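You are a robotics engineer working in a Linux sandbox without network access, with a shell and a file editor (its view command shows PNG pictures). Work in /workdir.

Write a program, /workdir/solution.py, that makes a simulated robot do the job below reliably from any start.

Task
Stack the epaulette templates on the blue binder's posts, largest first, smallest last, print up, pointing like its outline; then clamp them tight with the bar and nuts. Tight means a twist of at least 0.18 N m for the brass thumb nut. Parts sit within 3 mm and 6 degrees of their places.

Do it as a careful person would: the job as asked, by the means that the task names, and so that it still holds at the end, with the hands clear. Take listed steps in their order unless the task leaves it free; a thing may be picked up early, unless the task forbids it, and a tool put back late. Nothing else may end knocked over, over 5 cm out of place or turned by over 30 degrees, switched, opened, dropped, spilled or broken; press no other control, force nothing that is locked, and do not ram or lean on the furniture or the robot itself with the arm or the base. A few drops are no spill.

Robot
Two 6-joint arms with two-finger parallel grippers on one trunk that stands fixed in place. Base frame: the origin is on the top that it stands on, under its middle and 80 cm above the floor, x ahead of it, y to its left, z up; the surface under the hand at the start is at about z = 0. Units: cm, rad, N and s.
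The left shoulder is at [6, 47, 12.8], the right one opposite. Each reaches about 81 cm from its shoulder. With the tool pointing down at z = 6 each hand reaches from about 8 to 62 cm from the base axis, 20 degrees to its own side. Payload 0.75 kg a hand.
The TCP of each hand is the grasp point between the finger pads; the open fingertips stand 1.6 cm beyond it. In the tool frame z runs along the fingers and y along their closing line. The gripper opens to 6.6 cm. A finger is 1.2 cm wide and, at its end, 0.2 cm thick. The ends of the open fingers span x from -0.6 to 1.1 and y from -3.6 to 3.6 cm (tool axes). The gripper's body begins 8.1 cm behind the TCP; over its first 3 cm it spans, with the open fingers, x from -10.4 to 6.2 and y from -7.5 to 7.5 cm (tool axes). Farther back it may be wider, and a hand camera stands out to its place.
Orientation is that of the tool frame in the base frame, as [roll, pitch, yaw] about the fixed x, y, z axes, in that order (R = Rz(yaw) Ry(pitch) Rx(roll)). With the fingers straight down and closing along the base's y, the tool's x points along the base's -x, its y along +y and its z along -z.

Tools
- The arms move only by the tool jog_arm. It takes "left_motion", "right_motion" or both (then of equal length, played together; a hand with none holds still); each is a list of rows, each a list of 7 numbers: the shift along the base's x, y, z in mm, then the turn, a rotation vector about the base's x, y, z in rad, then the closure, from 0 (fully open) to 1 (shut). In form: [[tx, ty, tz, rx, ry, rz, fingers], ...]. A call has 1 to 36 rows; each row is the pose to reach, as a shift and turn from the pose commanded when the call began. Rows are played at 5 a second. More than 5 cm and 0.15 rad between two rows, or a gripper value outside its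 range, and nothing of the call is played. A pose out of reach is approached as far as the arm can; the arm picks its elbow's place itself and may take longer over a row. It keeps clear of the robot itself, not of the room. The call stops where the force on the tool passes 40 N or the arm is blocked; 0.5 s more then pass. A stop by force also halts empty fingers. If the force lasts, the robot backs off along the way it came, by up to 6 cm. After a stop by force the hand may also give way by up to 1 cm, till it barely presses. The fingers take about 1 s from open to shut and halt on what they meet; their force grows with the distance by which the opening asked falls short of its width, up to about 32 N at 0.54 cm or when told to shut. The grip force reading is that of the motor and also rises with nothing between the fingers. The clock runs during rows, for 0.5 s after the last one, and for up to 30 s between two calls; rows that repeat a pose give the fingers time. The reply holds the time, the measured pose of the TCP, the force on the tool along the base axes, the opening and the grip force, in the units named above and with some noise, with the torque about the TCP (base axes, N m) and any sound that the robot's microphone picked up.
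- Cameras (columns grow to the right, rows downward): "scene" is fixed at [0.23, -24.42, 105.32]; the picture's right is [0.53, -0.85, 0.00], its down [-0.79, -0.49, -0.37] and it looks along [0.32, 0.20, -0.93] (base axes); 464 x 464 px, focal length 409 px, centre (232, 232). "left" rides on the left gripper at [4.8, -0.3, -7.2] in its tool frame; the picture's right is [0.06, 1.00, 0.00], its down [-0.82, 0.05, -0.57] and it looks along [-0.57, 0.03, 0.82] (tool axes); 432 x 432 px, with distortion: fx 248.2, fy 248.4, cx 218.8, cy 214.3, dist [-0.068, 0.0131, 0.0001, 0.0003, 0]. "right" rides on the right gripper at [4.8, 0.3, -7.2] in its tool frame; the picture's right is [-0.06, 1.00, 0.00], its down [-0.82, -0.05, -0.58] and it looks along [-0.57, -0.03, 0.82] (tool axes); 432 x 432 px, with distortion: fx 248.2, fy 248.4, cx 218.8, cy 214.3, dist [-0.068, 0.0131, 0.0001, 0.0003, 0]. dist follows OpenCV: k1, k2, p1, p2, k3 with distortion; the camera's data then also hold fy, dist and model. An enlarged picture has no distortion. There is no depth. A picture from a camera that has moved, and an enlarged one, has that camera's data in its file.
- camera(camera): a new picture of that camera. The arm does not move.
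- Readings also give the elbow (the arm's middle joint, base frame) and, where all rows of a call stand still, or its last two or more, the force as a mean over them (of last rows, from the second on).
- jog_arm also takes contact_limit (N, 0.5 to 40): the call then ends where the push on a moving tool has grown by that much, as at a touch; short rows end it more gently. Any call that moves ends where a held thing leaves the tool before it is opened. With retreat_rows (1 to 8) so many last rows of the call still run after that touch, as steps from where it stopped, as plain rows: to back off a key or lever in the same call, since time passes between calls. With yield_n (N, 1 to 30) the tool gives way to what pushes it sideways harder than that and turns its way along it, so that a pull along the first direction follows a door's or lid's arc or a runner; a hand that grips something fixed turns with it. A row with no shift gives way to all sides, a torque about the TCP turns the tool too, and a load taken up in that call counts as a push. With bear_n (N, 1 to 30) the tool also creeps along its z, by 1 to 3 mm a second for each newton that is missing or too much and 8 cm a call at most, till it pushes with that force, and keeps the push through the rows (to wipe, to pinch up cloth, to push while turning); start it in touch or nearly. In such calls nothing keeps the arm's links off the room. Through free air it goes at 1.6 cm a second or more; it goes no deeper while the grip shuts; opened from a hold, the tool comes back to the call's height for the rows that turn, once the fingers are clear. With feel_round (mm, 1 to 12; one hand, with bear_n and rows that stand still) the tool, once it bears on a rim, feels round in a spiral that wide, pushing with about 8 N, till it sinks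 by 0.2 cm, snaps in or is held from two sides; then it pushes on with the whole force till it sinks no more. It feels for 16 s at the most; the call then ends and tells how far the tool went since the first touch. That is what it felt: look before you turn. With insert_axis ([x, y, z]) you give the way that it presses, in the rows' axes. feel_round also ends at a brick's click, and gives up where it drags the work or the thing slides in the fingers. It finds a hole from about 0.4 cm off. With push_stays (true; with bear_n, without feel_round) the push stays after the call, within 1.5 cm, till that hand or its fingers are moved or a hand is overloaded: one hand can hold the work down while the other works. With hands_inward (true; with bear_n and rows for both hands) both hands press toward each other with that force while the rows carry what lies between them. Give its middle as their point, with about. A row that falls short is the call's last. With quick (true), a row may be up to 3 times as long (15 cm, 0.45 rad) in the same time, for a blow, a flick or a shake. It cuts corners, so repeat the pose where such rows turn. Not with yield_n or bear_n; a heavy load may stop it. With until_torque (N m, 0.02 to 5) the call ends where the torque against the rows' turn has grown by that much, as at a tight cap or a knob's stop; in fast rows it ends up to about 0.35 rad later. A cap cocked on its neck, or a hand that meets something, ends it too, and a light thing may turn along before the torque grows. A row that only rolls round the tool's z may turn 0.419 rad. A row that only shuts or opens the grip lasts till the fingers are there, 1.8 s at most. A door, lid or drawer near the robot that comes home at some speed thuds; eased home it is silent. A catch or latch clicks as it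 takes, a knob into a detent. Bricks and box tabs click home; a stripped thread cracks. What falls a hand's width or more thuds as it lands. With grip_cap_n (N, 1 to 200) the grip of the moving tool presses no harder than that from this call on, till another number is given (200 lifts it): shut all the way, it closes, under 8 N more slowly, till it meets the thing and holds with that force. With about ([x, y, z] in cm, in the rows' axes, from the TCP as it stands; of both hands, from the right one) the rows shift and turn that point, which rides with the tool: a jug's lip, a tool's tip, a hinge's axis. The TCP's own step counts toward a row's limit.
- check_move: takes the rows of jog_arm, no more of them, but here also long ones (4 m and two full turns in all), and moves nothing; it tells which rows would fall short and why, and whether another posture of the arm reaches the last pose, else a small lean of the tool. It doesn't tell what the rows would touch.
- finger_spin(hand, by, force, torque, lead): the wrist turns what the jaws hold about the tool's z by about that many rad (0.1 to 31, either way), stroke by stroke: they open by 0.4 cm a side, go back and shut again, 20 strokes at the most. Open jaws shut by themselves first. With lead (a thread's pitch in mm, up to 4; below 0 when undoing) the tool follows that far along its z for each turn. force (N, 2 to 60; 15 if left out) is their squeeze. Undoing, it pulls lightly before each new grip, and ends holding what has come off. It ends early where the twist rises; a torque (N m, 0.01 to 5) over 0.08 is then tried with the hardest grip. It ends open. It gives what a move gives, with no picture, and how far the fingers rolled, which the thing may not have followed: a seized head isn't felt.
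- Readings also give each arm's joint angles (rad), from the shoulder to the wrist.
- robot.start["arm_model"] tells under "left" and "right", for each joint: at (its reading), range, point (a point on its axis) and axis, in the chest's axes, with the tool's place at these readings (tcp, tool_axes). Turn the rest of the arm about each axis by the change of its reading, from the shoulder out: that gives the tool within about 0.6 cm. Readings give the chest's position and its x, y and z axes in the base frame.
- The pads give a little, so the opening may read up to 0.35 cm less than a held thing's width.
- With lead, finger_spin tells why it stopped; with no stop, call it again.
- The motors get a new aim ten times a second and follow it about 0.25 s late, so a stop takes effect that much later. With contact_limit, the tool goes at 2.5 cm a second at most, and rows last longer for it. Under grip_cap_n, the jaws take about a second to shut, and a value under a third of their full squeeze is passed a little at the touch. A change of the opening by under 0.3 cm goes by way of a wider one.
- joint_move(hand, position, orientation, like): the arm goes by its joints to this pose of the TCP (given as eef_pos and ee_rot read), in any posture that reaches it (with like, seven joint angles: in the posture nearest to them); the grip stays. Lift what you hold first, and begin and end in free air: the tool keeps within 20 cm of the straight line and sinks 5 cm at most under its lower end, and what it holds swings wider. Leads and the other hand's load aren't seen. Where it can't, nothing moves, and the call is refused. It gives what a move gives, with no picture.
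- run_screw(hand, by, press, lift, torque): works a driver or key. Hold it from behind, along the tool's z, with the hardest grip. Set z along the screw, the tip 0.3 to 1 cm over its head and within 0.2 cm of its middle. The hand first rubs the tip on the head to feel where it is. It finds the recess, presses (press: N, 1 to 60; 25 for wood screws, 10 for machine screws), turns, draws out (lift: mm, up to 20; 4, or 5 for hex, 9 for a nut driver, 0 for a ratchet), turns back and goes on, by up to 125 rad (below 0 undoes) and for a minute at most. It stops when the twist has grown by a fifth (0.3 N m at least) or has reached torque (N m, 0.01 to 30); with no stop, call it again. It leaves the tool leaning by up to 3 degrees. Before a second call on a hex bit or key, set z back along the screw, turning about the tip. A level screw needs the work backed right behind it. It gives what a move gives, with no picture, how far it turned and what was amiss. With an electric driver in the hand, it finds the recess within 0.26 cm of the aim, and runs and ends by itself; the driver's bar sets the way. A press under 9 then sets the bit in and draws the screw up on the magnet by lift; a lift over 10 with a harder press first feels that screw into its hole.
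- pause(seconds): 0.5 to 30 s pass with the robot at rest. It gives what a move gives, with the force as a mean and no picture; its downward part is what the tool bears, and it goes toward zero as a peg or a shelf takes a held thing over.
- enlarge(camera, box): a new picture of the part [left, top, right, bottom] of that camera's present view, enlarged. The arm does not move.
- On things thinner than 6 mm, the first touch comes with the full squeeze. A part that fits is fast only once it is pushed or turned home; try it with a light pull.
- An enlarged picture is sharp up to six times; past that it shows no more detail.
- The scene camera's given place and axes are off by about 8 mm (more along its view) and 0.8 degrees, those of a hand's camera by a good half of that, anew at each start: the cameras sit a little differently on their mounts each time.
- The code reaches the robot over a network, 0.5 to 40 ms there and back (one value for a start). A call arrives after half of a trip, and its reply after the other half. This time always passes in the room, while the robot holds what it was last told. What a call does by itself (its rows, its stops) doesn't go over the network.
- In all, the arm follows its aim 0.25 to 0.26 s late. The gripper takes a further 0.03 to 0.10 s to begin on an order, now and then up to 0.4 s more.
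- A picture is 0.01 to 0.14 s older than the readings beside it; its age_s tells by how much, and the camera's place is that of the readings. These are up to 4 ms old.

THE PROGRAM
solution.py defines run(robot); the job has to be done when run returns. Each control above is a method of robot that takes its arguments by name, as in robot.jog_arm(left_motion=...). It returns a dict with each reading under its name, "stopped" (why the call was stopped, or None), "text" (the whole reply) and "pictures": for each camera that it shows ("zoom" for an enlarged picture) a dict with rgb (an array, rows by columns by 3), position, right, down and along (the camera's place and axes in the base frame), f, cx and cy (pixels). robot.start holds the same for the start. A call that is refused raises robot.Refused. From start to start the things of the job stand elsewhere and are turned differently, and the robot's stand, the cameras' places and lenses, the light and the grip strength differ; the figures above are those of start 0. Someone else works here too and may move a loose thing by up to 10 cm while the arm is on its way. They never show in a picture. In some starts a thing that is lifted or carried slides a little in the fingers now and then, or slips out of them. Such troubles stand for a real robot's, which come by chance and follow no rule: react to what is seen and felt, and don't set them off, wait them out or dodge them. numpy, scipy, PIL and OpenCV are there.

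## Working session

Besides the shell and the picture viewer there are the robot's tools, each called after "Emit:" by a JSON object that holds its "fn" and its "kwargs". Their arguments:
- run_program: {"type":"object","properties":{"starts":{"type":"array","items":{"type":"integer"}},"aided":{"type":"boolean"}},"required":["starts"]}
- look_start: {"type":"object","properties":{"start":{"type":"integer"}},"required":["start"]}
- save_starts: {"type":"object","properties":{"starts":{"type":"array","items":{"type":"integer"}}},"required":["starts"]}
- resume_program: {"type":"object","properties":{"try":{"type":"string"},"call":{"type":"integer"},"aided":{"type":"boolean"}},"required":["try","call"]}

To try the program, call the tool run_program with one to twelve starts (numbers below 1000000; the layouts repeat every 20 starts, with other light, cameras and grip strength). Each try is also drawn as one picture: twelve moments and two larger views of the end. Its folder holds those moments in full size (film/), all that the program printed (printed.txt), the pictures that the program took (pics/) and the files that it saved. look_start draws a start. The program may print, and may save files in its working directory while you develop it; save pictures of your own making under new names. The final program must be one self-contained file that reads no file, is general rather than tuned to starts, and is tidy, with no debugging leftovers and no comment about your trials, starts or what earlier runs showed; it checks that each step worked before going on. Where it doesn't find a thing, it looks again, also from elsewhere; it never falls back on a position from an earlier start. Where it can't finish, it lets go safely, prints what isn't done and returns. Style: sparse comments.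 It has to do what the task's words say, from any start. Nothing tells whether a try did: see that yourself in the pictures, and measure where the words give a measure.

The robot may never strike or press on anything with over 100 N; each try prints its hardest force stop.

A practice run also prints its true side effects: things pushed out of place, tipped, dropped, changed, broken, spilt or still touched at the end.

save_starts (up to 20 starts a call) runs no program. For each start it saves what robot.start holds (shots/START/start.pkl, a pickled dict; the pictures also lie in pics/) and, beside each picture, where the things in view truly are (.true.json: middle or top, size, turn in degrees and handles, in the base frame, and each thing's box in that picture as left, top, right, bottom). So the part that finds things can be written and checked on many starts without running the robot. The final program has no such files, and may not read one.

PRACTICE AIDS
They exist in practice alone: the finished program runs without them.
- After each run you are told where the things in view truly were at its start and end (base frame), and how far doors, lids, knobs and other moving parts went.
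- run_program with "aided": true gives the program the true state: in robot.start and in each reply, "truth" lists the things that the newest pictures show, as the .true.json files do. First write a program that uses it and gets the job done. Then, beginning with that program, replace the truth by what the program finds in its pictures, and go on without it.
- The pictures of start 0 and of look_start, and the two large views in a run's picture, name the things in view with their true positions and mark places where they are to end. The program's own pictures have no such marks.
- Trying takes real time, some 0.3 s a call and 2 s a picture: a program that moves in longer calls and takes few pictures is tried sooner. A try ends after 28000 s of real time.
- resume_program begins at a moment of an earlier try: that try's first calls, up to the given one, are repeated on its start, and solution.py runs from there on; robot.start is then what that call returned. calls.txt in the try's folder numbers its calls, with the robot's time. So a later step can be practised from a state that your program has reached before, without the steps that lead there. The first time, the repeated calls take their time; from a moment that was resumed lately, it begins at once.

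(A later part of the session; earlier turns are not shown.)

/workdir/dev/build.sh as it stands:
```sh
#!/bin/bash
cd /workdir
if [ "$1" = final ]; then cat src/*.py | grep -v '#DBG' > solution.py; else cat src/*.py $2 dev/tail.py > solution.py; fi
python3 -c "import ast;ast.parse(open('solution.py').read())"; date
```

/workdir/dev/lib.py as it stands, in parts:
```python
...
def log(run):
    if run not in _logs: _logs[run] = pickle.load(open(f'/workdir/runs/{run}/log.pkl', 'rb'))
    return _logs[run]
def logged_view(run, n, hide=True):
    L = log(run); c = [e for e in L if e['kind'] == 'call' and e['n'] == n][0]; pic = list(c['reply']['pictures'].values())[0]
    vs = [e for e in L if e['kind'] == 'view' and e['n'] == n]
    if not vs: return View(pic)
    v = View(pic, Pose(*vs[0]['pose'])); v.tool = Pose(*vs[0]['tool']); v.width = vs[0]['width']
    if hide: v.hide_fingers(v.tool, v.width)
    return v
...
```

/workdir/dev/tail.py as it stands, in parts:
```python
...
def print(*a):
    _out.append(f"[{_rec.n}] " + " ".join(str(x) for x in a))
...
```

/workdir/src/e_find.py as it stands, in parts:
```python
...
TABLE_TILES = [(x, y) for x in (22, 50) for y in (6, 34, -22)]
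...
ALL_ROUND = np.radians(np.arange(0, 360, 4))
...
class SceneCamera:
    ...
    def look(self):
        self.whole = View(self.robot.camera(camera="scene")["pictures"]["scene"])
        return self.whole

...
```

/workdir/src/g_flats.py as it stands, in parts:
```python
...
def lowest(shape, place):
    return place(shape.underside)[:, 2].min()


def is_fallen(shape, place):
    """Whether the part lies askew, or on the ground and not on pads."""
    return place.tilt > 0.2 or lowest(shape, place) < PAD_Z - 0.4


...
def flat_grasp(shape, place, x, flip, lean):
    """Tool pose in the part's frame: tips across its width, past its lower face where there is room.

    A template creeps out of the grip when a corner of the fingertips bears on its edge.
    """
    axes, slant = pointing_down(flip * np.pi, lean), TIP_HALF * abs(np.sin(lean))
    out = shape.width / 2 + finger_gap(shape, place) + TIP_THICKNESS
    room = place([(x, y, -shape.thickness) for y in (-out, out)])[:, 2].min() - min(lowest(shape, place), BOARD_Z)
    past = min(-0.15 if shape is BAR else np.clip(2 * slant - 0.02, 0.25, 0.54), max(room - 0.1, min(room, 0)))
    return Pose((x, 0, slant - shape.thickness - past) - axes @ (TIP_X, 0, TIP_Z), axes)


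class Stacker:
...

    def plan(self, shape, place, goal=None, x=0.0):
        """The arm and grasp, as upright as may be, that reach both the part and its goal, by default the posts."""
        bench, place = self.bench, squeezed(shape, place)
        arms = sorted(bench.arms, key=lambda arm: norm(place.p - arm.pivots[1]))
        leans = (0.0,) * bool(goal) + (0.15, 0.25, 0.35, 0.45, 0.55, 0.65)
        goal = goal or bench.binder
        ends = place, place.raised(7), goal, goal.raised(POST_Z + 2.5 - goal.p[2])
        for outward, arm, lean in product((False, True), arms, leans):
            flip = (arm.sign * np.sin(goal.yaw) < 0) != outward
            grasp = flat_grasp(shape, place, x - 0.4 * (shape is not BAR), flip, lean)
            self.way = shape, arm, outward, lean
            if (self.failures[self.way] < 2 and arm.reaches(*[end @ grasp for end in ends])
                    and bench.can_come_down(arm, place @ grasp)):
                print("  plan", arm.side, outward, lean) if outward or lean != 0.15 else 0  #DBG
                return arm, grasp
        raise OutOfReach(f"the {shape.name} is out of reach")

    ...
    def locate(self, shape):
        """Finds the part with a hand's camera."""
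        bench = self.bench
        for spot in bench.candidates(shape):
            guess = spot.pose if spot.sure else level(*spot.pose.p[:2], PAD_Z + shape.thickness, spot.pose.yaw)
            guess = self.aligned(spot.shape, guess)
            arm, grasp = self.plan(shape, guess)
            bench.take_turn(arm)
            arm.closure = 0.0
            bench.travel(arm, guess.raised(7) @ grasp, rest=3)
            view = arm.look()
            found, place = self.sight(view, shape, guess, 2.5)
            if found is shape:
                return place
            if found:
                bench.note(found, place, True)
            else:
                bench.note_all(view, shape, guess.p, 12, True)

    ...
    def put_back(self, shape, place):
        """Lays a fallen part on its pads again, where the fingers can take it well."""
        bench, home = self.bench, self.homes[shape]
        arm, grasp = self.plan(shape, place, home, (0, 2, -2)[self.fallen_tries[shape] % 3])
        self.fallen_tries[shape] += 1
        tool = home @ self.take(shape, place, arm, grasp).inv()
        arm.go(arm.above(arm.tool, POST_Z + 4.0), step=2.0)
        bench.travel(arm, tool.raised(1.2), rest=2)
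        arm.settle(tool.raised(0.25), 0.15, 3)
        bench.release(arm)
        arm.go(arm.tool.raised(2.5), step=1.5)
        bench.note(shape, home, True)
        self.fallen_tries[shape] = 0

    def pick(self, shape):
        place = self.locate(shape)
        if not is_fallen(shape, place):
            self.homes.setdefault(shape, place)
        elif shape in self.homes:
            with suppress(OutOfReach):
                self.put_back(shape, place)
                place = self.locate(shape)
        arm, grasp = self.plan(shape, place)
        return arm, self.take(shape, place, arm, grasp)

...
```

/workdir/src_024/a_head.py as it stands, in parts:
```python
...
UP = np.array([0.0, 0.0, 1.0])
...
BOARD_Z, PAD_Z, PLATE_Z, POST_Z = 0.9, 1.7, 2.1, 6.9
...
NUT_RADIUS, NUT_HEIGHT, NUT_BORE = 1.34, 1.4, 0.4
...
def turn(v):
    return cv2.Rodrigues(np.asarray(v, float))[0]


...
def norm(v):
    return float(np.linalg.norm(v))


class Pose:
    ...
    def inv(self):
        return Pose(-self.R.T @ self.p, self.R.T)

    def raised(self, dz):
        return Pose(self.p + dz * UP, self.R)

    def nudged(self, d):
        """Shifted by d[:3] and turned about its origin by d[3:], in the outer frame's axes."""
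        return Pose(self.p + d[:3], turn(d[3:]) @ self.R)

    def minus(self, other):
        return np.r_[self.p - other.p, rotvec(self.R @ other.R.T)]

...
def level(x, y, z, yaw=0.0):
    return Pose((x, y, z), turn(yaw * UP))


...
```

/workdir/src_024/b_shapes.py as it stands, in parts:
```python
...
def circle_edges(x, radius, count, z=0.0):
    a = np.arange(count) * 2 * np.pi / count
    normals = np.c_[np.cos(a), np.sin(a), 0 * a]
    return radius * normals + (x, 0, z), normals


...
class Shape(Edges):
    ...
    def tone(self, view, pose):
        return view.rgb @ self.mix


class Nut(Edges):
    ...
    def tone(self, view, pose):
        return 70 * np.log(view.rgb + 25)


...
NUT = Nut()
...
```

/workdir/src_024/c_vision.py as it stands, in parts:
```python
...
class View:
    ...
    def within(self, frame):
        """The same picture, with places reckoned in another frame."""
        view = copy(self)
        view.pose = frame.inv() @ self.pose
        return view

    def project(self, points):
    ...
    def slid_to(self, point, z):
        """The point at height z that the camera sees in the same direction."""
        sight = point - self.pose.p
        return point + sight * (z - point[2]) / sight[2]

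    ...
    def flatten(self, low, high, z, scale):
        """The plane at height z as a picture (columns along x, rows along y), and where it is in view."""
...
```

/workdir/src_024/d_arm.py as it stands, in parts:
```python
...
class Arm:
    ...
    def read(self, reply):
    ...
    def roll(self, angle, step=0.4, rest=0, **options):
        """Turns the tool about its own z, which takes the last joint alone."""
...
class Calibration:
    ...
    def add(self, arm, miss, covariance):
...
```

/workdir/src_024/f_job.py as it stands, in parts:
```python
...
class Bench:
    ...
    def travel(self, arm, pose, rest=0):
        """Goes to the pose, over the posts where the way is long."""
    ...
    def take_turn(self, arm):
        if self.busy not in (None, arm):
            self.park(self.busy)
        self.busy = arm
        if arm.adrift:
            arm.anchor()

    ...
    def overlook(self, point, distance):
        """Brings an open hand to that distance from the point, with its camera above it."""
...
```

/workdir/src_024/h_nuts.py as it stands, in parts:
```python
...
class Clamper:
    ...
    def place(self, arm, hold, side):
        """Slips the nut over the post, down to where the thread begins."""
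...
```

```bash
cd /workdir && cat > dev/sub.py <<'E'
def sub(f, a, b):
    s=open('/workdir/src/'+f).read(); assert s.count(a)==1,(f,a,s.count(a)); open('/workdir/src/'+f,'w').write(s.replace(a,b))
E
python3 - <<'E'
exec(open('dev/sub.py').read())
f='g_flats.py'
sub(f,'''    """Whether the part lies askew, or on the ground and not on pads."""
    return place.tilt > 0.2 or lowest(shape, place) < PAD_Z - 0.4
''','''    """Whether the part lies askew, or not on pads."""
    return place.tilt > 0.02 or abs(lowest(shape, place) - PAD_Z) > 0.5
''')
sub(f,'''    room = place([(x, y, -shape.thickness) for y in (-out, out)])[:, 2].min() - min(lowest(shape, place), BOARD_Z)
''','''    ground = lowest(shape, place) if is_fallen(shape, place) else BOARD_Z
    room = place([(x, y, -shape.thickness) for y in (-out, out)])[:, 2].min() - ground
''')
sub(f,'def plan(self, shape, place, goal=None, x=0.0):','def plan(self, shape, place, goal=None, offsets=(0,)):')
sub(f,'''        for outward, arm, lean in product((False, True), arms, leans):
''','''        for outward, x, arm, lean in product((False, True), offsets, arms, leans):
''')
sub(f,'self.way = shape, arm, outward, lean','self.way = shape, arm, outward, lean, x, len(offsets)')
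sub(f,'''print("  plan", arm.side, outward, lean) if''','''print("  plan", arm.side, outward, lean, x) if''')
sub(f,'''            arm, grasp = self.plan(shape, guess)
            bench.take_turn(arm)
            arm.closure = 0.0
            bench.travel(arm, guess.raised(7) @ grasp, rest=3)
            view = arm.look()
''','''            try:
                arm, grasp = self.plan(shape, guess)
                arm.closure = 0.0
                bench.travel(arm, guess.raised(7) @ grasp, rest=3)
            except OutOfReach:
                arm = bench.overlook(guess.p, 9)
            view = arm.look()
''')
sub(f,'''        """Lays a fallen part on its pads again, where the fingers can take it well."""''','''        """Lays a strayed part on its pads again, where the fingers can take it well."""''')
sub(f,'''self.plan(shape, place, home, (0, 2, -2)[self.fallen_tries[shape] % 3])''','''self.plan(shape, place, home, np.roll((0, 2, -2), -self.fallen_tries[shape]))''')
sub(f,'''            self.homes.setdefault(shape, place)
        elif shape in self.homes:
            with suppress''','''            self.homes.setdefault(shape, place)
        stray = place.minus(self.homes.get(shape, place))
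        if norm(stray[:3]) > 0.7 or norm(stray[3:]) > 0.1:
            with suppress''')
E
dev/build.sh && python3 dev/mock.py 3 "{3:slip(6,(1,-3,.2))}" 2>&1 | grep -v "trim\|gap\|held\|holes\|down\|centre\|on post\|stroke" | cut -c1-140 | sed -n 1,90p
```

```text
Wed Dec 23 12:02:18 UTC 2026
== find the binder 0.0
binder 0.883066713809967 [29.5 14.   2.1] -90.2811266146075
  fingers 1.00 [-0.  -0.1 -0.5  0.  -0.   0. ]
  binder left 1.00 1.00 [0.  0.1 0.4 0.1 0.3 0.3]
  fingers 0.98 [-0. -0.  0. -0. -0.  0.]
  binder left 1.00 0.86 [-0.4 -0.1  0.  -0.  -0.1 -0. ]
  binder left 1.00 0.97 [-0.  -0.2  0.  -0.2 -0.  -0. ]
  binder left 1.00 1.00 [ 0.  -0.1  0.   0.  -0.1 -0. ]
  errors [ 0.  -0.  -0.   0.   0.1 -0. ] [ 0.    0.01 -0.04] [29.49 14.01  2.1 ] -90.0
  fingers 0.98 [ 0.   0.2 -0.3 -0.   0.   0. ]
  binder right 1.00 1.00 [ 0.1 -0.2  0.3  0.  -0.1  0. ]
  fingers 0.98 [-0. -0.  0. -0. -0. -0.]
  binder right 1.00 0.81 [-0.  -0.  -0.   0.   0.1  0. ]
  binder right 1.00 0.85 [-0. -0.  0.  0.  0.  0.]
  binder right 1.00 1.00 [-0.   0.   0.   0.  -0.1 -0. ]
  errors [ 0.   0.  -0.  -0.  -0.   0.1] [-0.    0.01 -0.03] [29.49 14.    2.1 ] -90.0
== stack the template 3XL 35.09999999999996
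  noted template XL [34.41 -7.73  2.51] -90 2 False
  noted template 2XL [18.46 -7.72  2.53] -90 2 False
  noted template S [26.49 -7.76  2.16] -90 1 False
  noted clamp bar [19.03 14.02  2.37] 90 0 False
  noted template M [34.46 35.76  2.25] -90 2 False
  noted template L [18.48 35.75  2.3 ] -90 2 False
  noted template 3XL [26.46 35.7   2.51] -90 2 False
  sight template 3XL 1.00 1.00 [26.5  35.79  2.16] [-90.1   0.3]
  sight template 3XL 1.00 0.90 [26.5  35.78  2.13] [-90.1   0.1]
  at grasp [ 0.3  0.2  0.1  0.8  1.8 -0.3] [0. 0. 0.]
  width 5.155 5.155 32.0
      mock: dropped template 3XL [29.5 14.   2.5]
  binder left 0.82 0.95 [-0.1  0.  -0.6 -1.2  0.9  0.4]
  placed 1.00 0.98 beneath 0.00 0.00 hanging 0.15
== stack the template 2XL 72.40000000000033
  plan right False 0.55 0
  sight template 2XL 1.00 1.00 [18.46 -7.77  2.18] [-90.    0.2]
  plan right False 0.55 0
  sight template 2XL 1.00 1.00 [18.45 -7.77  2.15] [-90.    0.1]
  at grasp [ 0.1  0.1  0.  -1.   0.3  0.2] [0. 0. 0.]
  width 4.852631578947369 4.852631578947369 32.0
      mock: dropped template 2XL [29.5 14.   2.9]
  binder right 0.77 1.00 [-0.  -0.1  0.6 -0.1  0.1 -0. ]
  placed 1.00 0.98 beneath 0.41 0.16 hanging 0.75
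== stack the template XL 104.20000000000064
  plan right False 0.55 0
  sight template XL 1.00 1.00 [34.46 -7.76  2.12] [-90.    0.1]
  plan right False 0.55 0
  sight template XL 1.00 1.00 [34.45 -7.75  2.09] [-90.    0.2]
  at grasp [ 0.1  0.1  0.  -0.6  0.5  0.3] [0. 0. 0.]
  width 4.550000000000001 4.550000000000001 32.0
      mock: dropped template XL [ 35.49 -10.79   1.3 ]
  binder left 0.87 1.00 [ 0.  -0.   1.2 -0.1 -0.  -0. ]
  placed 0.49 0.35 beneath 1.00 0.98 hanging 0.25
  noted template XL [ 35.29 -10.61   2.27] -78 1 False
  plan right False 0.55 0
  sight template XL 1.00 1.00 [ 35.48 -10.83   1.34] [-78.2   0.2]
  plan right False 0.0 0
  sight template XL 1.00 0.88 [ 35.48 -10.81   1.31] [-78.3   0.1]
  at grasp [ 0.1 -0.1  0.  -0.1  0.1  0. ] [0. 0. 0.]
  width 4.550000000000001 4.550000000000001 32.0
      mock: dropped template XL [34.46 -7.76  1.3 ]
  noted template XL [34.46 -7.76  2.12] -90 0 True
  plan right False 0.55 0
  sight template XL 1.00 1.00 [34.45 -7.8   1.34] [-89.9   0.1]
  plan right False 0.55 0
  sight template XL 1.00 1.00 [34.45 -7.79  1.3 ] [-89.9   0. ]
  at grasp [ 0.1  0.1  0.  -0.6  0.4  0.3] [0. 0. 0.]
  width 4.550000000000001 4.550000000000001 32.0
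      mock: dropped template XL [29.5 14.   3.3]
  binder right 0.77 1.00 [-0.1 -0.1  0.4  0.1 -0.1  0. ]
  placed 1.00 0.98 beneath 0.41 0.28 hanging 0.80
== stack the template L 179.599999999999
  sight template L 1.00 1.00 [18.57 35.78  2.35] [-89.9   0.1]
  sight template L 1.00 0.97 [18.56 35.77  2.29] [-89.9   0.1]
  at grasp [ 0.  -0.   0.   0.4  0.6 -0. ] [0. 0. 0.]
  width 4.247058823529411 4.247058823529411 32.0
      mock: dropped template L [29.5 14.   3.7]
  binder left 0.82 0.96 [ 0.1 -0.1  0.7  1.2 -0.2 -0. ]
  placed 1.00 0.96 beneath 0.41 0.22 hanging 0.64
== stack the template M 211.49999999999773
  sight template M 1.00 1.00 [34.6  35.76  2.2 ] [-90.    0.2]
  sight template M 1.00 0.99 [34.58 35.76  2.18] [-89.9   0. ]
  at grasp [ 0.2  0.2  0.1  0.4  1.5 -0.1] [0. 0. 0.]
  width 3.9437499999999996 3.9437499999999996 32.0
      mock: dropped template M [29.5 14.   4.1]
  binder left 0.82 0.96 [ 0.1 -0.1  0.7  1.2 -0.  -0. ]
  placed 1.00 0.96 beneath 0.41 0.23 hanging 0.77
== stack the template S 236.8999999999968
  plan right False 0.55 0
  sight template S 1.00 1.00 [26.5  -7.88  2.08] [-89.9   0.4]
  plan right False 0.55 0
  sight template S 1.00 1.00 [26.5  -7.85  2.06] [-89.9   0.4]
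```

```bash
cd /workdir && cat > /tmp/solid.py <<'E'
exec(open('/tmp/nt.py').read().split("if __name__")[0])
DISC, HUB = 0.95, 0.8
class Solid(Nut):
    def __init__(self, eye):
        rings = [(NUT_RADIUS, 36, 0), (NUT_BORE, 16, 0), (NUT_RADIUS, 36, -DISC), (HUB, 24, -NUT_HEIGHT), (NUT_BORE, 16, -NUT_HEIGHT)]
        points, normals = map(np.concatenate, zip(*[circle_edges(0, *ring) for ring in rings]))
        tangents = np.cross(UP, normals)
        side = np.cross(UP, eye); 
        if norm(side) > 0.3 * norm(eye):
            side /= norm(side)
            for s in (-1, 1):
                for r, z in [(NUT_RADIUS, -DISC * f) for f in (.2, .4, .6, .8)] + [(HUB, -1.1), (HUB, -1.25)]:
                    points, normals, tangents = np.r_[points, [s * r * side + z * UP]], np.r_[normals, [s * side]], np.r_[tangents, [UP]]
        sights = (eye - points) / np.linalg.norm(eye - points, axis=1)[:, None]
        x, y, z = (points + np.arange(0.05, 3, 0.1)[:, None, None] * sights).T
        hidden = (abs(z + NUT_HEIGHT / 2) < NUT_HEIGHT / 2 - 0.005) & (np.hypot(x, y) < np.where(z > -DISC, NUT_RADIUS, HUB) - 0.03)
        shown = ~hidden.any(1)
        self.points, self.normals, self.tangents = points[shown], normals[shown], tangents[shown]
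def seen_from(view, pose): return Solid(pose.inv()(view.pose.p))
def ocrop(v, items, p, r=2.6, size=300):
    u = v.project(np.array(p,float)); s = v.focal[0]/norm(np.array(p)-v.pose.p)*r; g=size/2/s
    M = np.array([[g,0,size/2-u[0]*g],[0,g,size/2-u[1]*g]])
    im = cv2.warpAffine(v.rgb.clip(0,255).astype(np.uint8)[...,::-1].copy(), M, (size,size), flags=cv2.INTER_CUBIC)
    for (sh,pose),c in zip(items,[(0,0,255),(255,0,0),(0,255,0)]):
        for a,b in (v.project(pose(sh.points))-u)*g+size/2: cv2.circle(im,(int(round(a)),int(round(b))),1,c,-1)
    return im
def search(view, point, heights=(-1,0,1), reach=1.2):
    toward = view.pose.p - point; d = norm(toward); axis = np.cross(UP, toward / d)
    frame = Pose(point, turn(axis / norm(axis) * np.arccos(toward[2] / d)))
    v = view.within(frame); scale = 10; size = 18; hits = []
    for h in heights:
        lo = np.zeros(2) - reach - size / scale; hi = np.zeros(2) + reach + (size + 1) / scale
        rgb, clear = v.flatten(lo, hi, h, scale)
        light = cv2.GaussianBlur(70 * np.log(rgb + 25), (0, 0), 0.8)
        gx, gy = cv2.Sobel(light, -1, 1, 0) / 4, cv2.Sobel(light, -1, 0, 1) / 4
        a, b, m = (gx * gx - gy * gy).mean(2), (2 * gx * gy).mean(2), (gx * gx + gy * gy).mean(2)
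        fields = [clear * f / (m + FLOOR ** 2) for f in (a, b)]
        for polar in np.radians(np.arange(0, 181, 15)):
            tilt = Pose(R=turn((polar, 0, 0))) @ Pose(0.6 * UP)
            S = Solid(tilt.inv()((d - h) * UP)); P = tilt(S.points); T = tilt(S.points + .01 * S.tangents)
            P, T = [Q[:, :2] * ((d - h) / (d - h - Q[:, 2:])) for Q in (P, T)]
            ang = np.arctan2(*(T - P).T[::-1]) + np.pi / 2
            for yaw in ALL_ROUND[::3] if 0 < polar < 3.1 else [0]:
                col, row = np.round(P @ turn(yaw * UP)[:2, :2].T * scale + size).astype(int).T
                sc = 0
                for f, w in zip(fields, (np.cos(2 * (ang + yaw)), np.sin(2 * (ang + yaw)))):
                    k = np.zeros((2 * size + 1,) * 2, np.float32); np.add.at(k, (row, col), w / len(row) ** POW); sc = sc + cv2.matchTemplate(f, k, cv2.TM_CCORR)
                _, top, _, spot = cv2.minMaxLoc(sc)
                hits.append((top, polar, frame @ level(*(lo + (np.array(spot) + size) / scale), h, yaw) @ tilt))
    return sorted(hits, key=lambda h: -h[0])
FLOOR, POW = 6, 0.5
def refine(view, pose):
    px = view.focal[0] / norm(pose.p - view.pose.p)
    for _ in range(2):
        fit = view.fit(seen_from(view, pose), pose, (0.4, 0.4, 0.4, 0.15, 0.15, 0.01), np.maximum(px * np.array([0.25, 0.17, 0.14]), 2)); pose = fit.pose
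    return fit
CASES=[('024_start60',663,(45,23,1.4)),('024_start60',648,(45.6,23.2,1.4)),('024_start62',672,(24.3,27,2.3)),('024_start62',732,(24.3,27,2.3)),('024_start62',719,(24.3,27,2.3)),
 ('024_start59',675,(50,10.15,.7)),('024_start59',678,(50,10.15,.7)),('024_start61',757,(27.87,3.84,1.6)),('024_start78',609,(39.7,8.3,1.6)),('024_start78',612,(39.7,8.3,1.6)),
 ('024_start45',563,(31.1,7.3,3.2)),('024_start45',568,(31.1,7.3,3.2)),('024_start60',605,(21.28,1.87,1.6)),('024_start60',609,(21.28,1.87,1.6)),('024_start60',635,(45.23,23.8,.7))]
if __name__=='__main__':
    ims=[]
    for run,n,p in CASES:
        v=logged_view(run,n); t=time.time(); hits=search(v,np.array(p,float),reach=2.5 if n==648 else 1.2); t=time.time()-t
        fits=[refine(v,h[2]) for h in hits[:4]]
        print(run,n,f'{t:.1f}s',' | '.join(f'{h[0]:.1f} {np.degrees(h[2].tilt):.0f} -> {f.support:.2f} {np.degrees(f.pose.tilt):.0f} z{f.pose((0,0,-.7))[2]:.2f}' for h,f in zip(hits,fits)))
        f=fits[0]; ims.append(ocrop(v,[(seen_from(v,f.pose),f.pose)],f.pose((0,0,-.7)),size=240))
    cv2.imwrite('/tmp/a.png',np.vstack([np.hstack(ims[i:i+5]) for i in range(0,len(ims),5)]))
E
python3 /tmp/solid.py
```

```text
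024_start60 663 0.6s 3.8 133 -> 0.46 133 z1.52 | 3.8 133 -> 0.49 129 z2.26 | 3.7 146 -> 0.53 143 z0.39 | 3.7 146 -> 0.52 136 z1.34
024_start60 648 0.2s 4.5 165 -> 0.50 156 z2.28 | 4.4 165 -> 0.49 157 z1.44 | 4.4 165 -> 0.48 158 z0.60 | 4.3 165 -> 0.48 157 z2.30
024_start62 672 0.6s 4.0 141 -> 0.47 139 z0.63 | 3.8 142 -> 0.48 135 z3.25 | 3.7 143 -> 0.50 143 z0.97 | 3.7 143 -> 0.46 143 z3.47
024_start62 732 0.6s 5.4 89 -> 0.74 93 z1.58 | 5.3 89 -> 0.70 91 z2.15 | 5.1 88 -> 0.67 89 z2.48 | 5.0 88 -> 0.76 91 z1.80
024_start62 719 0.6s 4.3 84 -> 0.88 89 z2.67 | 4.1 82 -> 0.62 90 z3.01 | 4.1 84 -> 0.83 89 z2.50 | 3.9 84 -> 0.82 89 z2.42
024_start59 675 0.6s 8.1 14 -> 1.00 4 z0.28 | 8.1 13 -> 1.00 3 z0.23 | 8.1 14 -> 1.00 3 z0.22 | 8.0 15 -> 1.00 5 z0.27
024_start59 678 0.6s 7.8 178 -> 0.67 175 z0.46 | 7.7 176 -> 0.71 171 z1.11 | 7.7 166 -> 0.71 170 z1.12 | 7.7 169 -> 0.73 170 z1.15
024_start61 757 0.6s 7.1 8 -> 0.71 15 z0.72 | 7.0 11 -> 0.76 15 z0.78 | 7.0 6 -> 0.72 14 z0.71 | 6.9 14 -> 0.67 22 z0.86
024_start78 609 0.6s 8.0 14 -> 0.97 4 z1.47 | 8.0 13 -> 1.00 4 z1.46 | 7.9 14 -> 0.94 5 z1.48 | 7.9 15 -> 0.92 6 z1.47
024_start78 612 0.6s 7.1 171 -> 0.66 169 z1.55 | 7.0 170 -> 0.67 166 z1.66 | 6.9 171 -> 0.69 171 z1.57 | 6.9 12 -> 0.73 19 z1.07
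024_start45 563 0.6s 6.1 59 -> 0.89 57 z3.61 | 6.0 45 -> 0.87 57 z3.53 | 6.0 60 -> 0.89 57 z3.67 | 5.9 60 -> 0.86 57 z3.67
024_start45 568 0.6s 6.0 39 -> 0.77 35 z3.43 | 6.0 45 -> 0.82 55 z3.53 | 5.9 33 -> 0.73 41 z3.30 | 5.9 46 -> 0.85 55 z3.54
024_start60 605 0.6s 7.9 14 -> 1.00 5 z1.51 | 7.9 14 -> 1.00 4 z1.49 | 7.9 12 -> 0.98 2 z1.49 | 7.9 13 -> 0.98 4 z1.47
024_start60 609 0.6s 7.6 11 -> 0.73 14 z1.01 | 7.5 9 -> 0.93 1 z1.47 | 7.5 26 -> 0.79 22 z1.12 | 7.5 8 -> 0.96 2 z1.52
024_start60 635 0.6s 7.8 10 -> 0.81 8 z0.35 | 7.8 10 -> 0.93 2 z0.71 | 7.7 23 -> 0.75 23 z0.51 | 7.7 9 -> 0.78 12 z0.30
```

View /tmp/a.png

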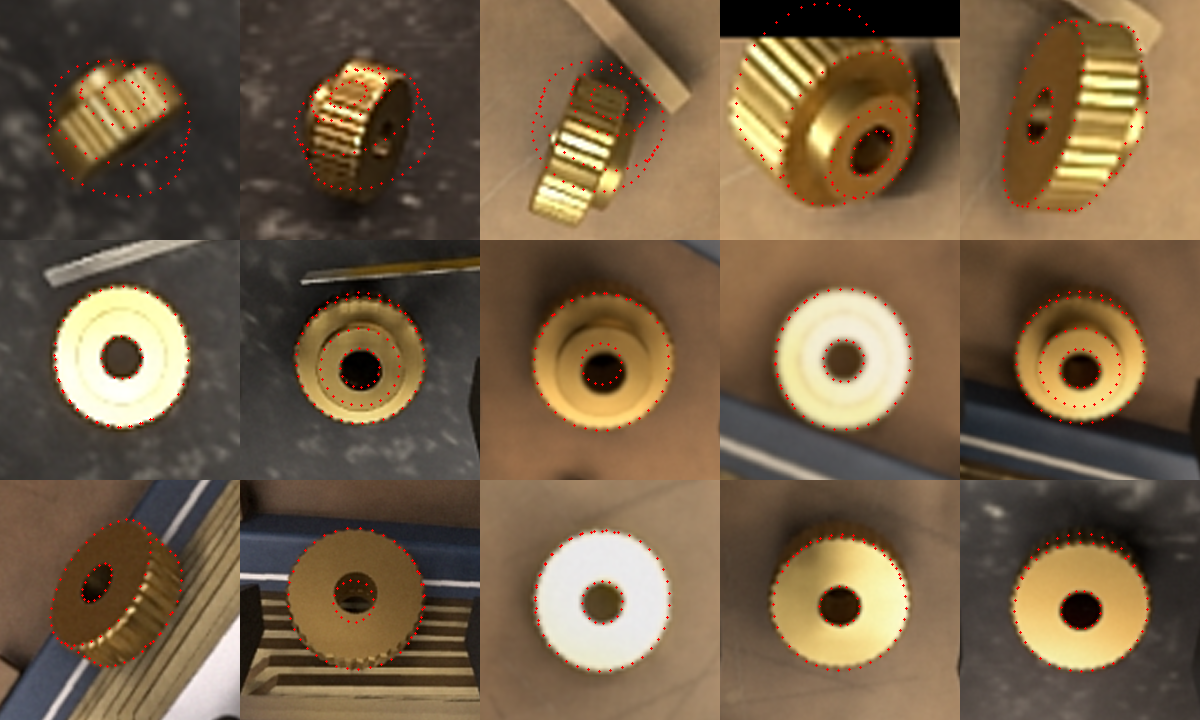

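```bash
cd /workdir && cat > /tmp/geo.py <<'E'
exec(open('/tmp/solid.py').read().split("if __name__=='__main__':\n    ims")[0])
class Ring(Nut):
    def __init__(s,r,z,n=40): s.points,s.normals=circle_edges(0,r,n,z); s.tangents=np.cross(UP,s.normals)
FL=turn((np.pi,0,0))
for run,n,p in (('024_start59',678,(50,10.15,0)),('024_start61',757,(27.87,3.84,.9)),('024_start61',772,(27.87,3.84,.9)),('024_start78',612,(39.7,8.3,.9)),('024_start78',627,(39.7,8.3,.9))):
    v=logged_view(run,n); p=np.array(p,float)
    rgb,_=v.flatten(p[:2]-2,p[:2]+2,p[2]+1.4,40); cv2.imwrite(f'/tmp/g{n}.png',rgb[...,::-1])
    b=v.fit(Ring(.4,0),Pose(p+1.4*UP),(.3,.3,.01,.001,.001,.001),(8,5,3,2))
    out=[]
    for r in (.76,.8,.84,.88,.92): out.append(v.fit(Ring(r,0),b.pose,(.03,.03,.01,.001,.001,.001),(2,1.5)).support)
    o2=[]
    for z in (.25,.3,.35,.4,.45,.5,.55): o2.append(v.fit(Ring(1.34,-z),b.pose,(.003,.003,.001,.001,.001,.001),(3,2.5)).support)
    print(run,n,b.support,b.pose.p,np.array(out),np.array(o2))
E
python3 /tmp/geo.py
```

```text
024_start59 678 1.0 [50.   10.19  1.4 ] [0.33 0.7  0.42 0.75 0.93] [0.33 0.42 0.65 0.95 1.   1.   0.97]
024_start61 757 0.95 [27.81  3.87  2.3 ] [0.   0.03 0.38 0.75 0.72] [0.33 0.53 0.68 0.97 0.97 0.97 0.9 ]
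024_start61 772 1.0 [27.8   3.86  2.3 ] [0.1  0.23 0.55 0.65 0.62] [0.33 0.42 0.82 0.97 0.97 0.97 0.9 ]
024_start78 612 0.6 [39.67  8.33  2.3 ] [0.2  0.3  0.47 0.45 0.6 ] [0.33 0.62 0.75 0.78 0.85 0.7  0.62]
024_start78 627 0.7 [39.66  8.31  2.3 ] [0.15 0.3  0.38 0.5  0.7 ] [0.35 0.62 0.75 0.78 0.8  0.65 0.57][ WARN:0@0.260] global loadsave.cpp:1063 imwrite_ Unsupported depth image for selected encoder is fallbacked to CV_8U.
```

```bash
cd /workdir && cat > /tmp/solid2.py <<'E'
exec(open('/tmp/solid.py').read().split("def search")[0])
DISC, HUB = 0.94, 0.89
CASES=eval(open('/tmp/solid.py').read().split('CASES=')[1].split('\nif __name__')[0])
MID=np.array([0,0,-.7])
def lying(tilt, yaw): return Pose(R=turn(yaw*UP)@turn((0,tilt,0)))@Pose(-MID)
WAYS=[lying(t,y) for t,n in ((0,1),(.4,8),(.8,12),(1.2,18),(np.pi/2,30),(1.95,18),(2.35,12),(2.75,8),(np.pi,1)) for y in np.arange(n)*2*np.pi/n]
def search(view, point, heights, reach=1.0, POW=1, floor=25):
    pixels = view.focal[0] / norm(point - view.pose.p)
    sg=max(0.06 * pixels, 0.7)
    light = cv2.GaussianBlur(NUT.tone(view, None), (0, 0), sg)
    slope = (cv2.Sobel(light, -1, 1, 0) + 1j * cv2.Sobel(light, -1, 0, 1))*sg
    field = view.clear * (slope ** 2).mean(2) / ((abs(slope) ** 2).mean(2) + floor**2)
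    g=np.arange(-reach,reach+.01,.1); shifts=np.array([(x,y,0) for x in g for y in g]); hits=[]
    for way in WAYS:
        model = seen_from(view, Pose(point)@way)
        for z in heights:
            pose = Pose(view.slid_to(point,z))@way
            uv = view.project(pose(model.points)); along=(view.project(pose(model.points+.01*model.tangents))-uv)@(1,1j)
            d = view.project(pose(MID)+shifts)-view.project(pose(MID))
            u,v=np.clip(np.round(uv+d[:,None]).astype(int),0,np.array(field.shape[::-1])-1).T
            sc=-(field[v,u]*np.exp(-2j*np.angle(along))[:,None]).real.sum(0)/len(uv)**POW
            hits.append((sc.max(),pose.nudged(np.r_[shifts[sc.argmax()],0,0,0])))
    return sorted(hits,key=lambda h:-h[0])
def refine(view, pose, sl=(0.4, 0.4, 0.4, 0.15, 0.15, 0.01)):
    px = view.focal[0] / norm(pose.p - view.pose.p)
    for _ in range(2):
        fit = view.fit(seen_from(view, pose), pose, sl, np.maximum(px * np.array([0.25, 0.17, 0.14]), 2)); pose = fit.pose
    return fit
if __name__=='__main__':
    ims=[]
    for run,n,p in CASES:
        v=logged_view(run,n); t=time.time(); hits=search(v,np.array(p,float),(.7,1.6,2.5,3.4,4.3,5.2),reach=2 if n==648 else 1); t=time.time()-t
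        fits=[(refine(v,h[1]),h) for h in hits[:10]]; fits.sort(key=lambda f:-f[0].support)
        print(run[4:],n,f'{t:.1f}s top {hits[0][0]:.2f} {np.degrees(hits[0][1].tilt):.0f}',' | '.join(f'{h[0]:.2f} {np.degrees(h[1].tilt):.0f}>{f.support:.2f} {np.degrees(f.pose.tilt):.0f} z{f.pose(MID)[2]:.2f}' for f,h in fits[:5]))
        f=fits[0][0]; ims.append(ocrop(v,[(seen_from(v,f.pose),f.pose)],f.pose(MID),size=240))
    cv2.imwrite('/tmp/a.png',np.vstack([np.hstack(ims[i:i+5]) for i in range(0,len(ims),5)]))
E
python3 /tmp/solid2.py
```

```text
start60 663 0.7s top 0.43 90 0.43 90>0.80 98 z1.08 | 0.43 90>0.78 98 z1.43 | 0.37 90>0.69 98 z1.50 | 0.38 90>0.68 91 z1.95 | 0.38 90>0.65 98 z0.80
start60 648 2.4s top 0.55 90 0.51 90>0.94 91 z1.76 | 0.52 90>0.93 91 z3.31 | 0.52 90>0.93 91 z2.58 | 0.54 90>0.91 91 z4.15 | 0.49 90>0.91 91 z0.88
start62 672 0.7s top 0.40 90 0.38 90>0.69 92 z2.42 | 0.40 90>0.66 92 z2.37 | 0.39 90>0.65 92 z2.45 | 0.32 46>0.52 51 z0.52 | 0.33 135>0.49 133 z3.20
start62 732 0.7s top 0.50 90 0.49 90>0.78 91 z2.20 | 0.50 90>0.78 90 z1.77 | 0.48 90>0.77 91 z1.16 | 0.32 90>0.76 91 z1.21 | 0.38 90>0.73 90 z2.73
start62 719 0.7s top 0.51 90 0.51 90>0.86 89 z2.61 | 0.36 90>0.81 89 z2.29 | 0.48 90>0.80 89 z2.41 | 0.35 112>0.62 113 z0.72 | 0.35 90>0.59 91 z3.58
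start59 675 0.7s top 0.97 0 0.97 0>1.00 3 z0.23 | 0.86 23>1.00 6 z0.22 | 0.84 23>1.00 6 z0.23 | 0.82 23>1.00 3 z0.22 | 0.82 23>1.00 6 z0.27
start59 678 0.7s top 0.80 180 0.65 23>0.87 19 z0.06 | 0.62 23>0.87 23 z-0.01 | 0.80 180>0.87 178 z0.61 | 0.64 23>0.86 18 z0.05 | 0.70 23>0.84 20 z0.06
start61 757 0.7s top 0.82 23 0.68 180>0.92 179 z1.52 | 0.69 0>0.73 2 z1.10 | 0.67 23>0.71 22 z0.90 | 0.74 0>0.68 2 z1.02 | 0.82 23>0.67 22 z0.84
start78 609 0.7s top 0.95 0 0.86 23>0.95 4 z1.48 | 0.84 23>0.94 5 z1.48 | 0.86 0>0.94 5 z1.48 | 0.84 23>0.91 7 z1.49 | 0.85 23>0.89 7 z1.47
start78 612 0.7s top 0.80 23 0.69 180>0.74 177 z1.69 | 0.78 0>0.72 8 z0.79 | 0.75 23>0.70 18 z1.01 | 0.76 23>0.69 25 z1.08 | 0.73 23>0.68 26 z1.13
start45 563 0.7s top 0.51 46 0.50 46>0.87 56 z3.50 | 0.51 46>0.85 57 z3.68 | 0.39 0>0.62 2 z1.05 | 0.36 0>0.58 4 z2.45 | 0.42 46>0.55 51 z1.77
start45 568 0.7s top 0.70 23 0.69 46>0.89 56 z3.45 | 0.53 46>0.86 55 z3.41 | 0.48 46>0.81 55 z3.49 | 0.70 23>0.79 28 z3.36 | 0.46 23>0.77 32 z3.38
start60 605 0.7s top 0.95 0 0.83 23>1.00 8 z1.51 | 0.79 23>1.00 8 z1.48 | 0.78 23>1.00 8 z1.51 | 0.78 23>1.00 7 z1.48 | 0.78 23>1.00 6 z1.51
start60 609 0.7s top 0.87 23 0.87 23>0.96 2 z1.53 | 0.80 0>0.96 2 z1.54 | 0.73 0>0.96 2 z1.54 | 0.72 23>0.96 2 z1.53 | 0.73 23>0.82 22 z1.20
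start60 635 0.7s top 0.86 0 0.86 0>0.92 1 z0.67 | 0.83 23>0.92 1 z0.67 | 0.65 0>0.92 1 z0.67 | 0.67 23>0.92 2 z0.67 | 0.68 23>0.80 11 z0.43
```

View /tmp/a.png

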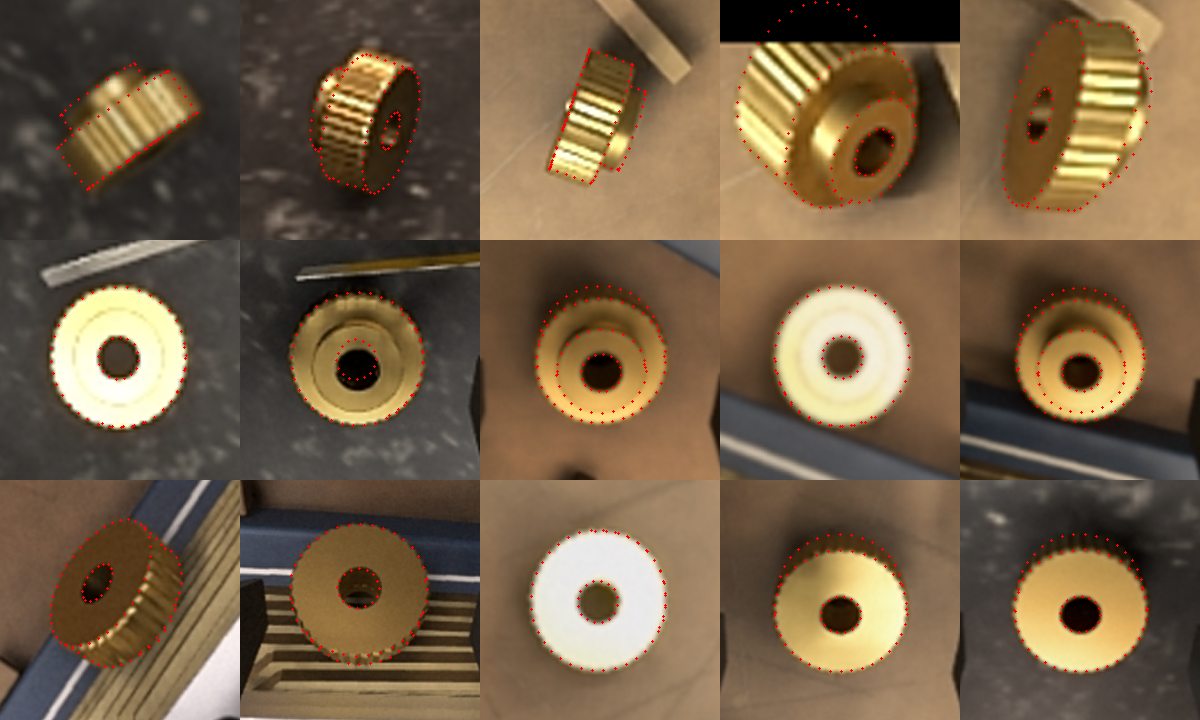

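```bash
cd /workdir && cat > /tmp/blob.py <<'E'
exec(open('/tmp/solid2.py').read().split("if __name__=='__main__':\n    ims")[0])
import os
def brass_spots(view, centre, reach, z, count):
    scale, low = 6, np.asarray(centre[:2]) - reach - 3
    rgb, clear = view.flatten(low, low + 2 * reach + 6, z, scale)
    light = np.log(rgb + 15); yellow = light[..., :2].mean(2) - light[..., 2]
    inner = cv2.GaussianBlur(yellow, (0, 0), 0.45 * scale)
    ring = cv2.circle(np.zeros((29, 29), np.float32), (14, 14), 13, 1, 2)
    depth = (inner - cv2.filter2D(inner, -1, ring / ring.sum())) * clear
    for _ in range(count):
        _, top, _, spot = cv2.minMaxLoc(depth)
        yield top, np.r_[low + np.array(spot) / scale, z]
        cv2.circle(depth, spot, 2*scale, 0.0, -1)
if __name__=='__main__':
  for d in sorted(glob.glob('/workdir/runs/024_*')):
    run=os.path.basename(d); out=open(d+'/out.txt').read(); n0=int([l for l in out.split('\n') if 'put on the first' in l and '==' in l][0][1:].split(']')[0]); seen=set()
    for e in log(run):
        if e['kind']=='call' and e['n']>n0 and e['name']=='enlarge':
            v=logged_view(run,e['n']); T=e['reply']['truth']; T=T['things'] if isinstance(T,dict) else T
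            c=v.pose.p; ray=v.pose.R@np.r_[(np.array(v.rgb.shape[1::-1])/2-v.centre)/v.focal,1]; mid=c+ray*(1.5-c[2])/ray[2]
            centre=min(TABLE_TILES,key=lambda t:norm(t-mid[:2]))
            for t in T:
                p=np.array(t['centre']); key=(centre,tuple(p))
                if 'nut' in t['name'] and p[2]<4 and np.abs(p[:2]-centre).max()<15 and key not in seen:
                    seen.add(key); S=list(brass_spots(v,centre,15,p[2],20)); i=np.argmin([norm(s[1]-p) for s in S])
                    print(run,e['n'],'tilt',t['tilt'],'z',p[2],'rank',i,f'{S[i][0]:.2f} dist {norm(S[i][1]-p):.1f}')
    _logs.clear()
E
python3 /tmp/blob.py
```

```text
024_start45 531 tilt 0 z 1.6 rank 6 0.22 dist 1.6
024_start45 556 tilt 54 z 3.4 rank 0 0.45 dist 1.7
024_start59 574 tilt 0 z 1.6 rank 15 0.11 dist 1.8
024_start59 578 tilt 0 z 0.7 rank 2 0.44 dist 1.8
024_start59 599 tilt 0 z 1.6 rank 8 0.17 dist 12.1
024_start59 644 tilt 0 z 0.7 rank 2 0.37 dist 1.9
024_start59 664 tilt 180 z 0.7 rank 0 0.48 dist 1.4
024_start60 576 tilt 0 z 1.6 rank 6 0.18 dist 7.3
024_start60 580 tilt 0 z 0.7 rank 2 0.48 dist 1.7
024_start60 598 tilt 0 z 1.6 rank 6 0.18 dist 7.2
024_start60 649 tilt 90 z 1.4 rank 2 0.44 dist 1.3
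024_start61 721 tilt 0 z 1.6 rank 3 0.26 dist 0.6
024_start61 723 tilt 0 z 1.6 rank 0 0.27 dist 0.6
024_start61 724 tilt 0 z 0.7 rank 0 0.49 dist 1.0
024_start61 746 tilt 180 z 1.6 rank 17 0.15 dist 5.4
024_start62 628 tilt 0 z 1.6 rank 7 0.19 dist 2.9
024_start62 629 tilt 0 z 1.6 rank 8 0.11 dist 1.9
024_start62 652 tilt 90 z 2.3 rank 16 0.09 dist 4.9
024_start63 912 tilt 0 z 1.6 rank 0 0.29 dist 1.8
024_start63 914 tilt 0 z 1.6 rank 18 0.11 dist 1.3
024_start63 933 tilt 0 z 1.6 rank 0 0.30 dist 1.8
024_start63 982 tilt 47 z 1.2 rank 0 0.40 dist 2.2
024_start64 571 tilt 0 z 1.6 rank 8 0.19 dist 1.3
024_start64 574 tilt 0 z 1.6 rank 0 0.23 dist 1.3
024_start64 596 tilt 0 z 1.6 rank 8 0.16 dist 1.8
024_start64 650 tilt 0 z 1.6 rank 0 0.24 dist 1.1
024_start64 673 tilt 0 z 1.6 rank 0 0.27 dist 1.3
024_start66 572 tilt 0 z 1.6 rank 7 0.20 dist 2.6
024_start66 573 tilt 0 z 0.7 rank 1 0.37 dist 2.4
024_start66 594 tilt 0 z 1.6 rank 7 0.20 dist 2.5
024_start66 646 tilt 0 z 0.7 rank 1 0.38 dist 2.6
024_start69 705 tilt 0 z 1.6 rank 7 0.19 dist 1.6
024_start69 705 tilt 0 z 1.6 rank 9 0.15 dist 5.9
024_start69 708 tilt 0 z 1.6 rank 2 0.20 dist 1.6
024_start69 728 tilt 0 z 1.6 rank 9 0.15 dist 6.4
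024_start69 780 tilt 37 z 1.1 rank 0 0.39 dist 0.8
024_start72 673 tilt 0 z 1.6 rank 10 0.16 dist 0.4
024_start72 675 tilt 0 z 1.6 rank 7 0.15 dist 0.7
024_start72 696 tilt 0 z 1.6 rank 10 0.17 dist 1.1
024_start72 747 tilt 0 z 1.6 rank 14 0.16 dist 0.6
024_start72 749 tilt 0 z 1.6 rank 7 0.16 dist 0.6
024_start74 550 tilt 0 z 1.6 rank 9 0.17 dist 8.8
024_start74 550 tilt 0 z 1.6 rank 13 0.16 dist 6.3
024_start74 575 tilt 0 z 1.6 rank 9 0.17 dist 8.7
024_start74 626 tilt 0 z 1.6 rank 13 0.16 dist 5.8
024_start78 514 tilt 0 z 1.6 rank 17 0.15 dist 5.9
024_start78 517 tilt 44 z 1.1 rank 0 0.43 dist 1.1
024_start78 539 tilt 0 z 1.6 rank 17 0.15 dist 5.5
024_start78 604 tilt 180 z 1.6 rank 4 0.21 dist 0.9
```

```bash
cd /workdir && cat > /tmp/blob2.py <<'E'
exec(open('/tmp/solid2.py').read().split("if __name__=='__main__':\n    ims")[0])
import os
def rough_spots(view, centre, reach, z, count):
    scale, low = 12, np.asarray(centre[:2]) - reach - 3
    rgb, clear = view.flatten(low, low + 2 * reach + 6, z, scale)
    light = np.log(rgb.mean(2) + 15)
    energy = np.abs(light - cv2.GaussianBlur(light, (0, 0), 0.3 * scale))
    brass = rgb[..., 2] < 0.8 * rgb[..., 1]
    inner = cv2.GaussianBlur(energy * brass, (0, 0), 0.5 * scale)
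    ring = cv2.circle(np.zeros((57, 57), np.float32), (28, 28), 27, 1, 2)
    depth = (inner - cv2.filter2D(inner, -1, ring / ring.sum())) * clear
    for _ in range(count):
        _, top, _, spot = cv2.minMaxLoc(depth)
        yield top, np.r_[low + np.array(spot) / scale, z]
        cv2.circle(depth, spot, 2*scale, 0.0, -1)
if __name__=='__main__':
  for d in sorted(glob.glob('/workdir/runs/024_*')):
    run=os.path.basename(d); out=open(d+'/out.txt').read(); n0=int([l for l in out.split('\n') if 'put on the first' in l and '==' in l][0][1:].split(']')[0]); seen=set()
    for e in log(run):
        if e['kind']=='call' and e['n']>n0 and e['name']=='enlarge':
            v=logged_view(run,e['n']); T=e['reply']['truth']; T=T['things'] if isinstance(T,dict) else T
            c=v.pose.p; ray=v.pose.R@np.r_[(np.array(v.rgb.shape[1::-1])/2-v.centre)/v.focal,1]; mid=c+ray*(1.5-c[2])/ray[2]
            centre=min(TABLE_TILES,key=lambda t:norm(t-mid[:2]))
            for t in T:
                p=np.array(t['centre']); key=(centre,tuple(p))
                if 'nut' in t['name'] and p[2]<4 and np.abs(p[:2]-centre).max()<15 and key not in seen:
                    seen.add(key); S=list(rough_spots(v,centre,15,p[2],20)); i=np.argmin([norm(s[1]-p) for s in S])
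                    print(run,e['n'],'tilt',t['tilt'],'z',p[2],'rank',i,f'{S[i][0]:.2f} dist {norm(S[i][1]-p):.1f}')
    _logs.clear()
E
python3 /tmp/blob2.py
```

```text
024_start45 531 tilt 0 z 1.6 rank 0 0.32 dist 1.7
024_start45 556 tilt 54 z 3.4 rank 3 0.18 dist 1.9
024_start59 574 tilt 0 z 1.6 rank 5 0.15 dist 1.8
024_start59 578 tilt 0 z 0.7 rank 0 0.33 dist 2.2
024_start59 599 tilt 0 z 1.6 rank 3 0.18 dist 1.8
024_start59 644 tilt 0 z 0.7 rank 0 0.29 dist 2.3
024_start59 664 tilt 180 z 0.7 rank 0 0.37 dist 2.2
024_start60 576 tilt 0 z 1.6 rank 6 0.20 dist 1.4
024_start60 580 tilt 0 z 0.7 rank 0 0.37 dist 1.8
024_start60 598 tilt 0 z 1.6 rank 5 0.23 dist 1.4
024_start60 649 tilt 90 z 1.4 rank 0 0.27 dist 1.8
024_start61 721 tilt 0 z 1.6 rank 0 0.25 dist 0.6
024_start61 723 tilt 0 z 1.6 rank 0 0.26 dist 0.6
024_start61 724 tilt 0 z 0.7 rank 0 0.25 dist 1.0
024_start61 746 tilt 180 z 1.6 rank 0 0.25 dist 0.8
024_start62 628 tilt 0 z 1.6 rank 1 0.12 dist 3.6
024_start62 629 tilt 0 z 1.6 rank 3 0.13 dist 3.6
024_start62 652 tilt 90 z 2.3 rank 1 0.13 dist 4.3
024_start63 912 tilt 0 z 1.6 rank 0 0.24 dist 1.9
024_start63 914 tilt 0 z 1.6 rank 0 0.27 dist 2.1
024_start63 933 tilt 0 z 1.6 rank 0 0.25 dist 1.9
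024_start63 982 tilt 47 z 1.2 rank 0 0.17 dist 2.0
024_start64 571 tilt 0 z 1.6 rank 0 0.28 dist 1.2
024_start64 574 tilt 0 z 1.6 rank 0 0.27 dist 1.3
024_start64 596 tilt 0 z 1.6 rank 1 0.15 dist 1.3
024_start64 650 tilt 0 z 1.6 rank 0 0.26 dist 1.4
024_start64 673 tilt 0 z 1.6 rank 0 0.26 dist 1.3
024_start66 572 tilt 0 z 1.6 rank 1 0.21 dist 2.4
024_start66 573 tilt 0 z 0.7 rank 0 0.28 dist 2.3
024_start66 594 tilt 0 z 1.6 rank 1 0.22 dist 2.4
024_start66 646 tilt 0 z 0.7 rank 0 0.27 dist 2.3
024_start69 705 tilt 0 z 1.6 rank 0 0.31 dist 1.0
024_start69 705 tilt 0 z 1.6 rank 3 0.17 dist 1.1
024_start69 708 tilt 0 z 1.6 rank 15 0.10 dist 1.0
024_start69 728 tilt 0 z 1.6 rank 3 0.17 dist 1.0
024_start69 780 tilt 37 z 1.1 rank 1 0.18 dist 1.1
024_start72 673 tilt 0 z 1.6 rank 0 0.40 dist 1.2
024_start72 675 tilt 0 z 1.6 rank 7 0.21 dist 1.3
024_start72 696 tilt 0 z 1.6 rank 0 0.36 dist 1.1
024_start72 747 tilt 0 z 1.6 rank 0 0.23 dist 1.3
024_start72 749 tilt 0 z 1.6 rank 5 0.23 dist 1.3
024_start74 550 tilt 0 z 1.6 rank 1 0.14 dist 2.4
024_start74 550 tilt 0 z 1.6 rank 0 0.15 dist 2.4
024_start74 575 tilt 0 z 1.6 rank 2 0.14 dist 2.3
024_start74 626 tilt 0 z 1.6 rank 0 0.16 dist 2.4
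024_start78 514 tilt 0 z 1.6 rank 0 0.26 dist 0.8
024_start78 517 tilt 44 z 1.1 rank 19 0.05 dist 0.9
024_start78 539 tilt 0 z 1.6 rank 0 0.26 dist 0.9
024_start78 604 tilt 180 z 1.6 rank 0 0.27 dist 0.9
```

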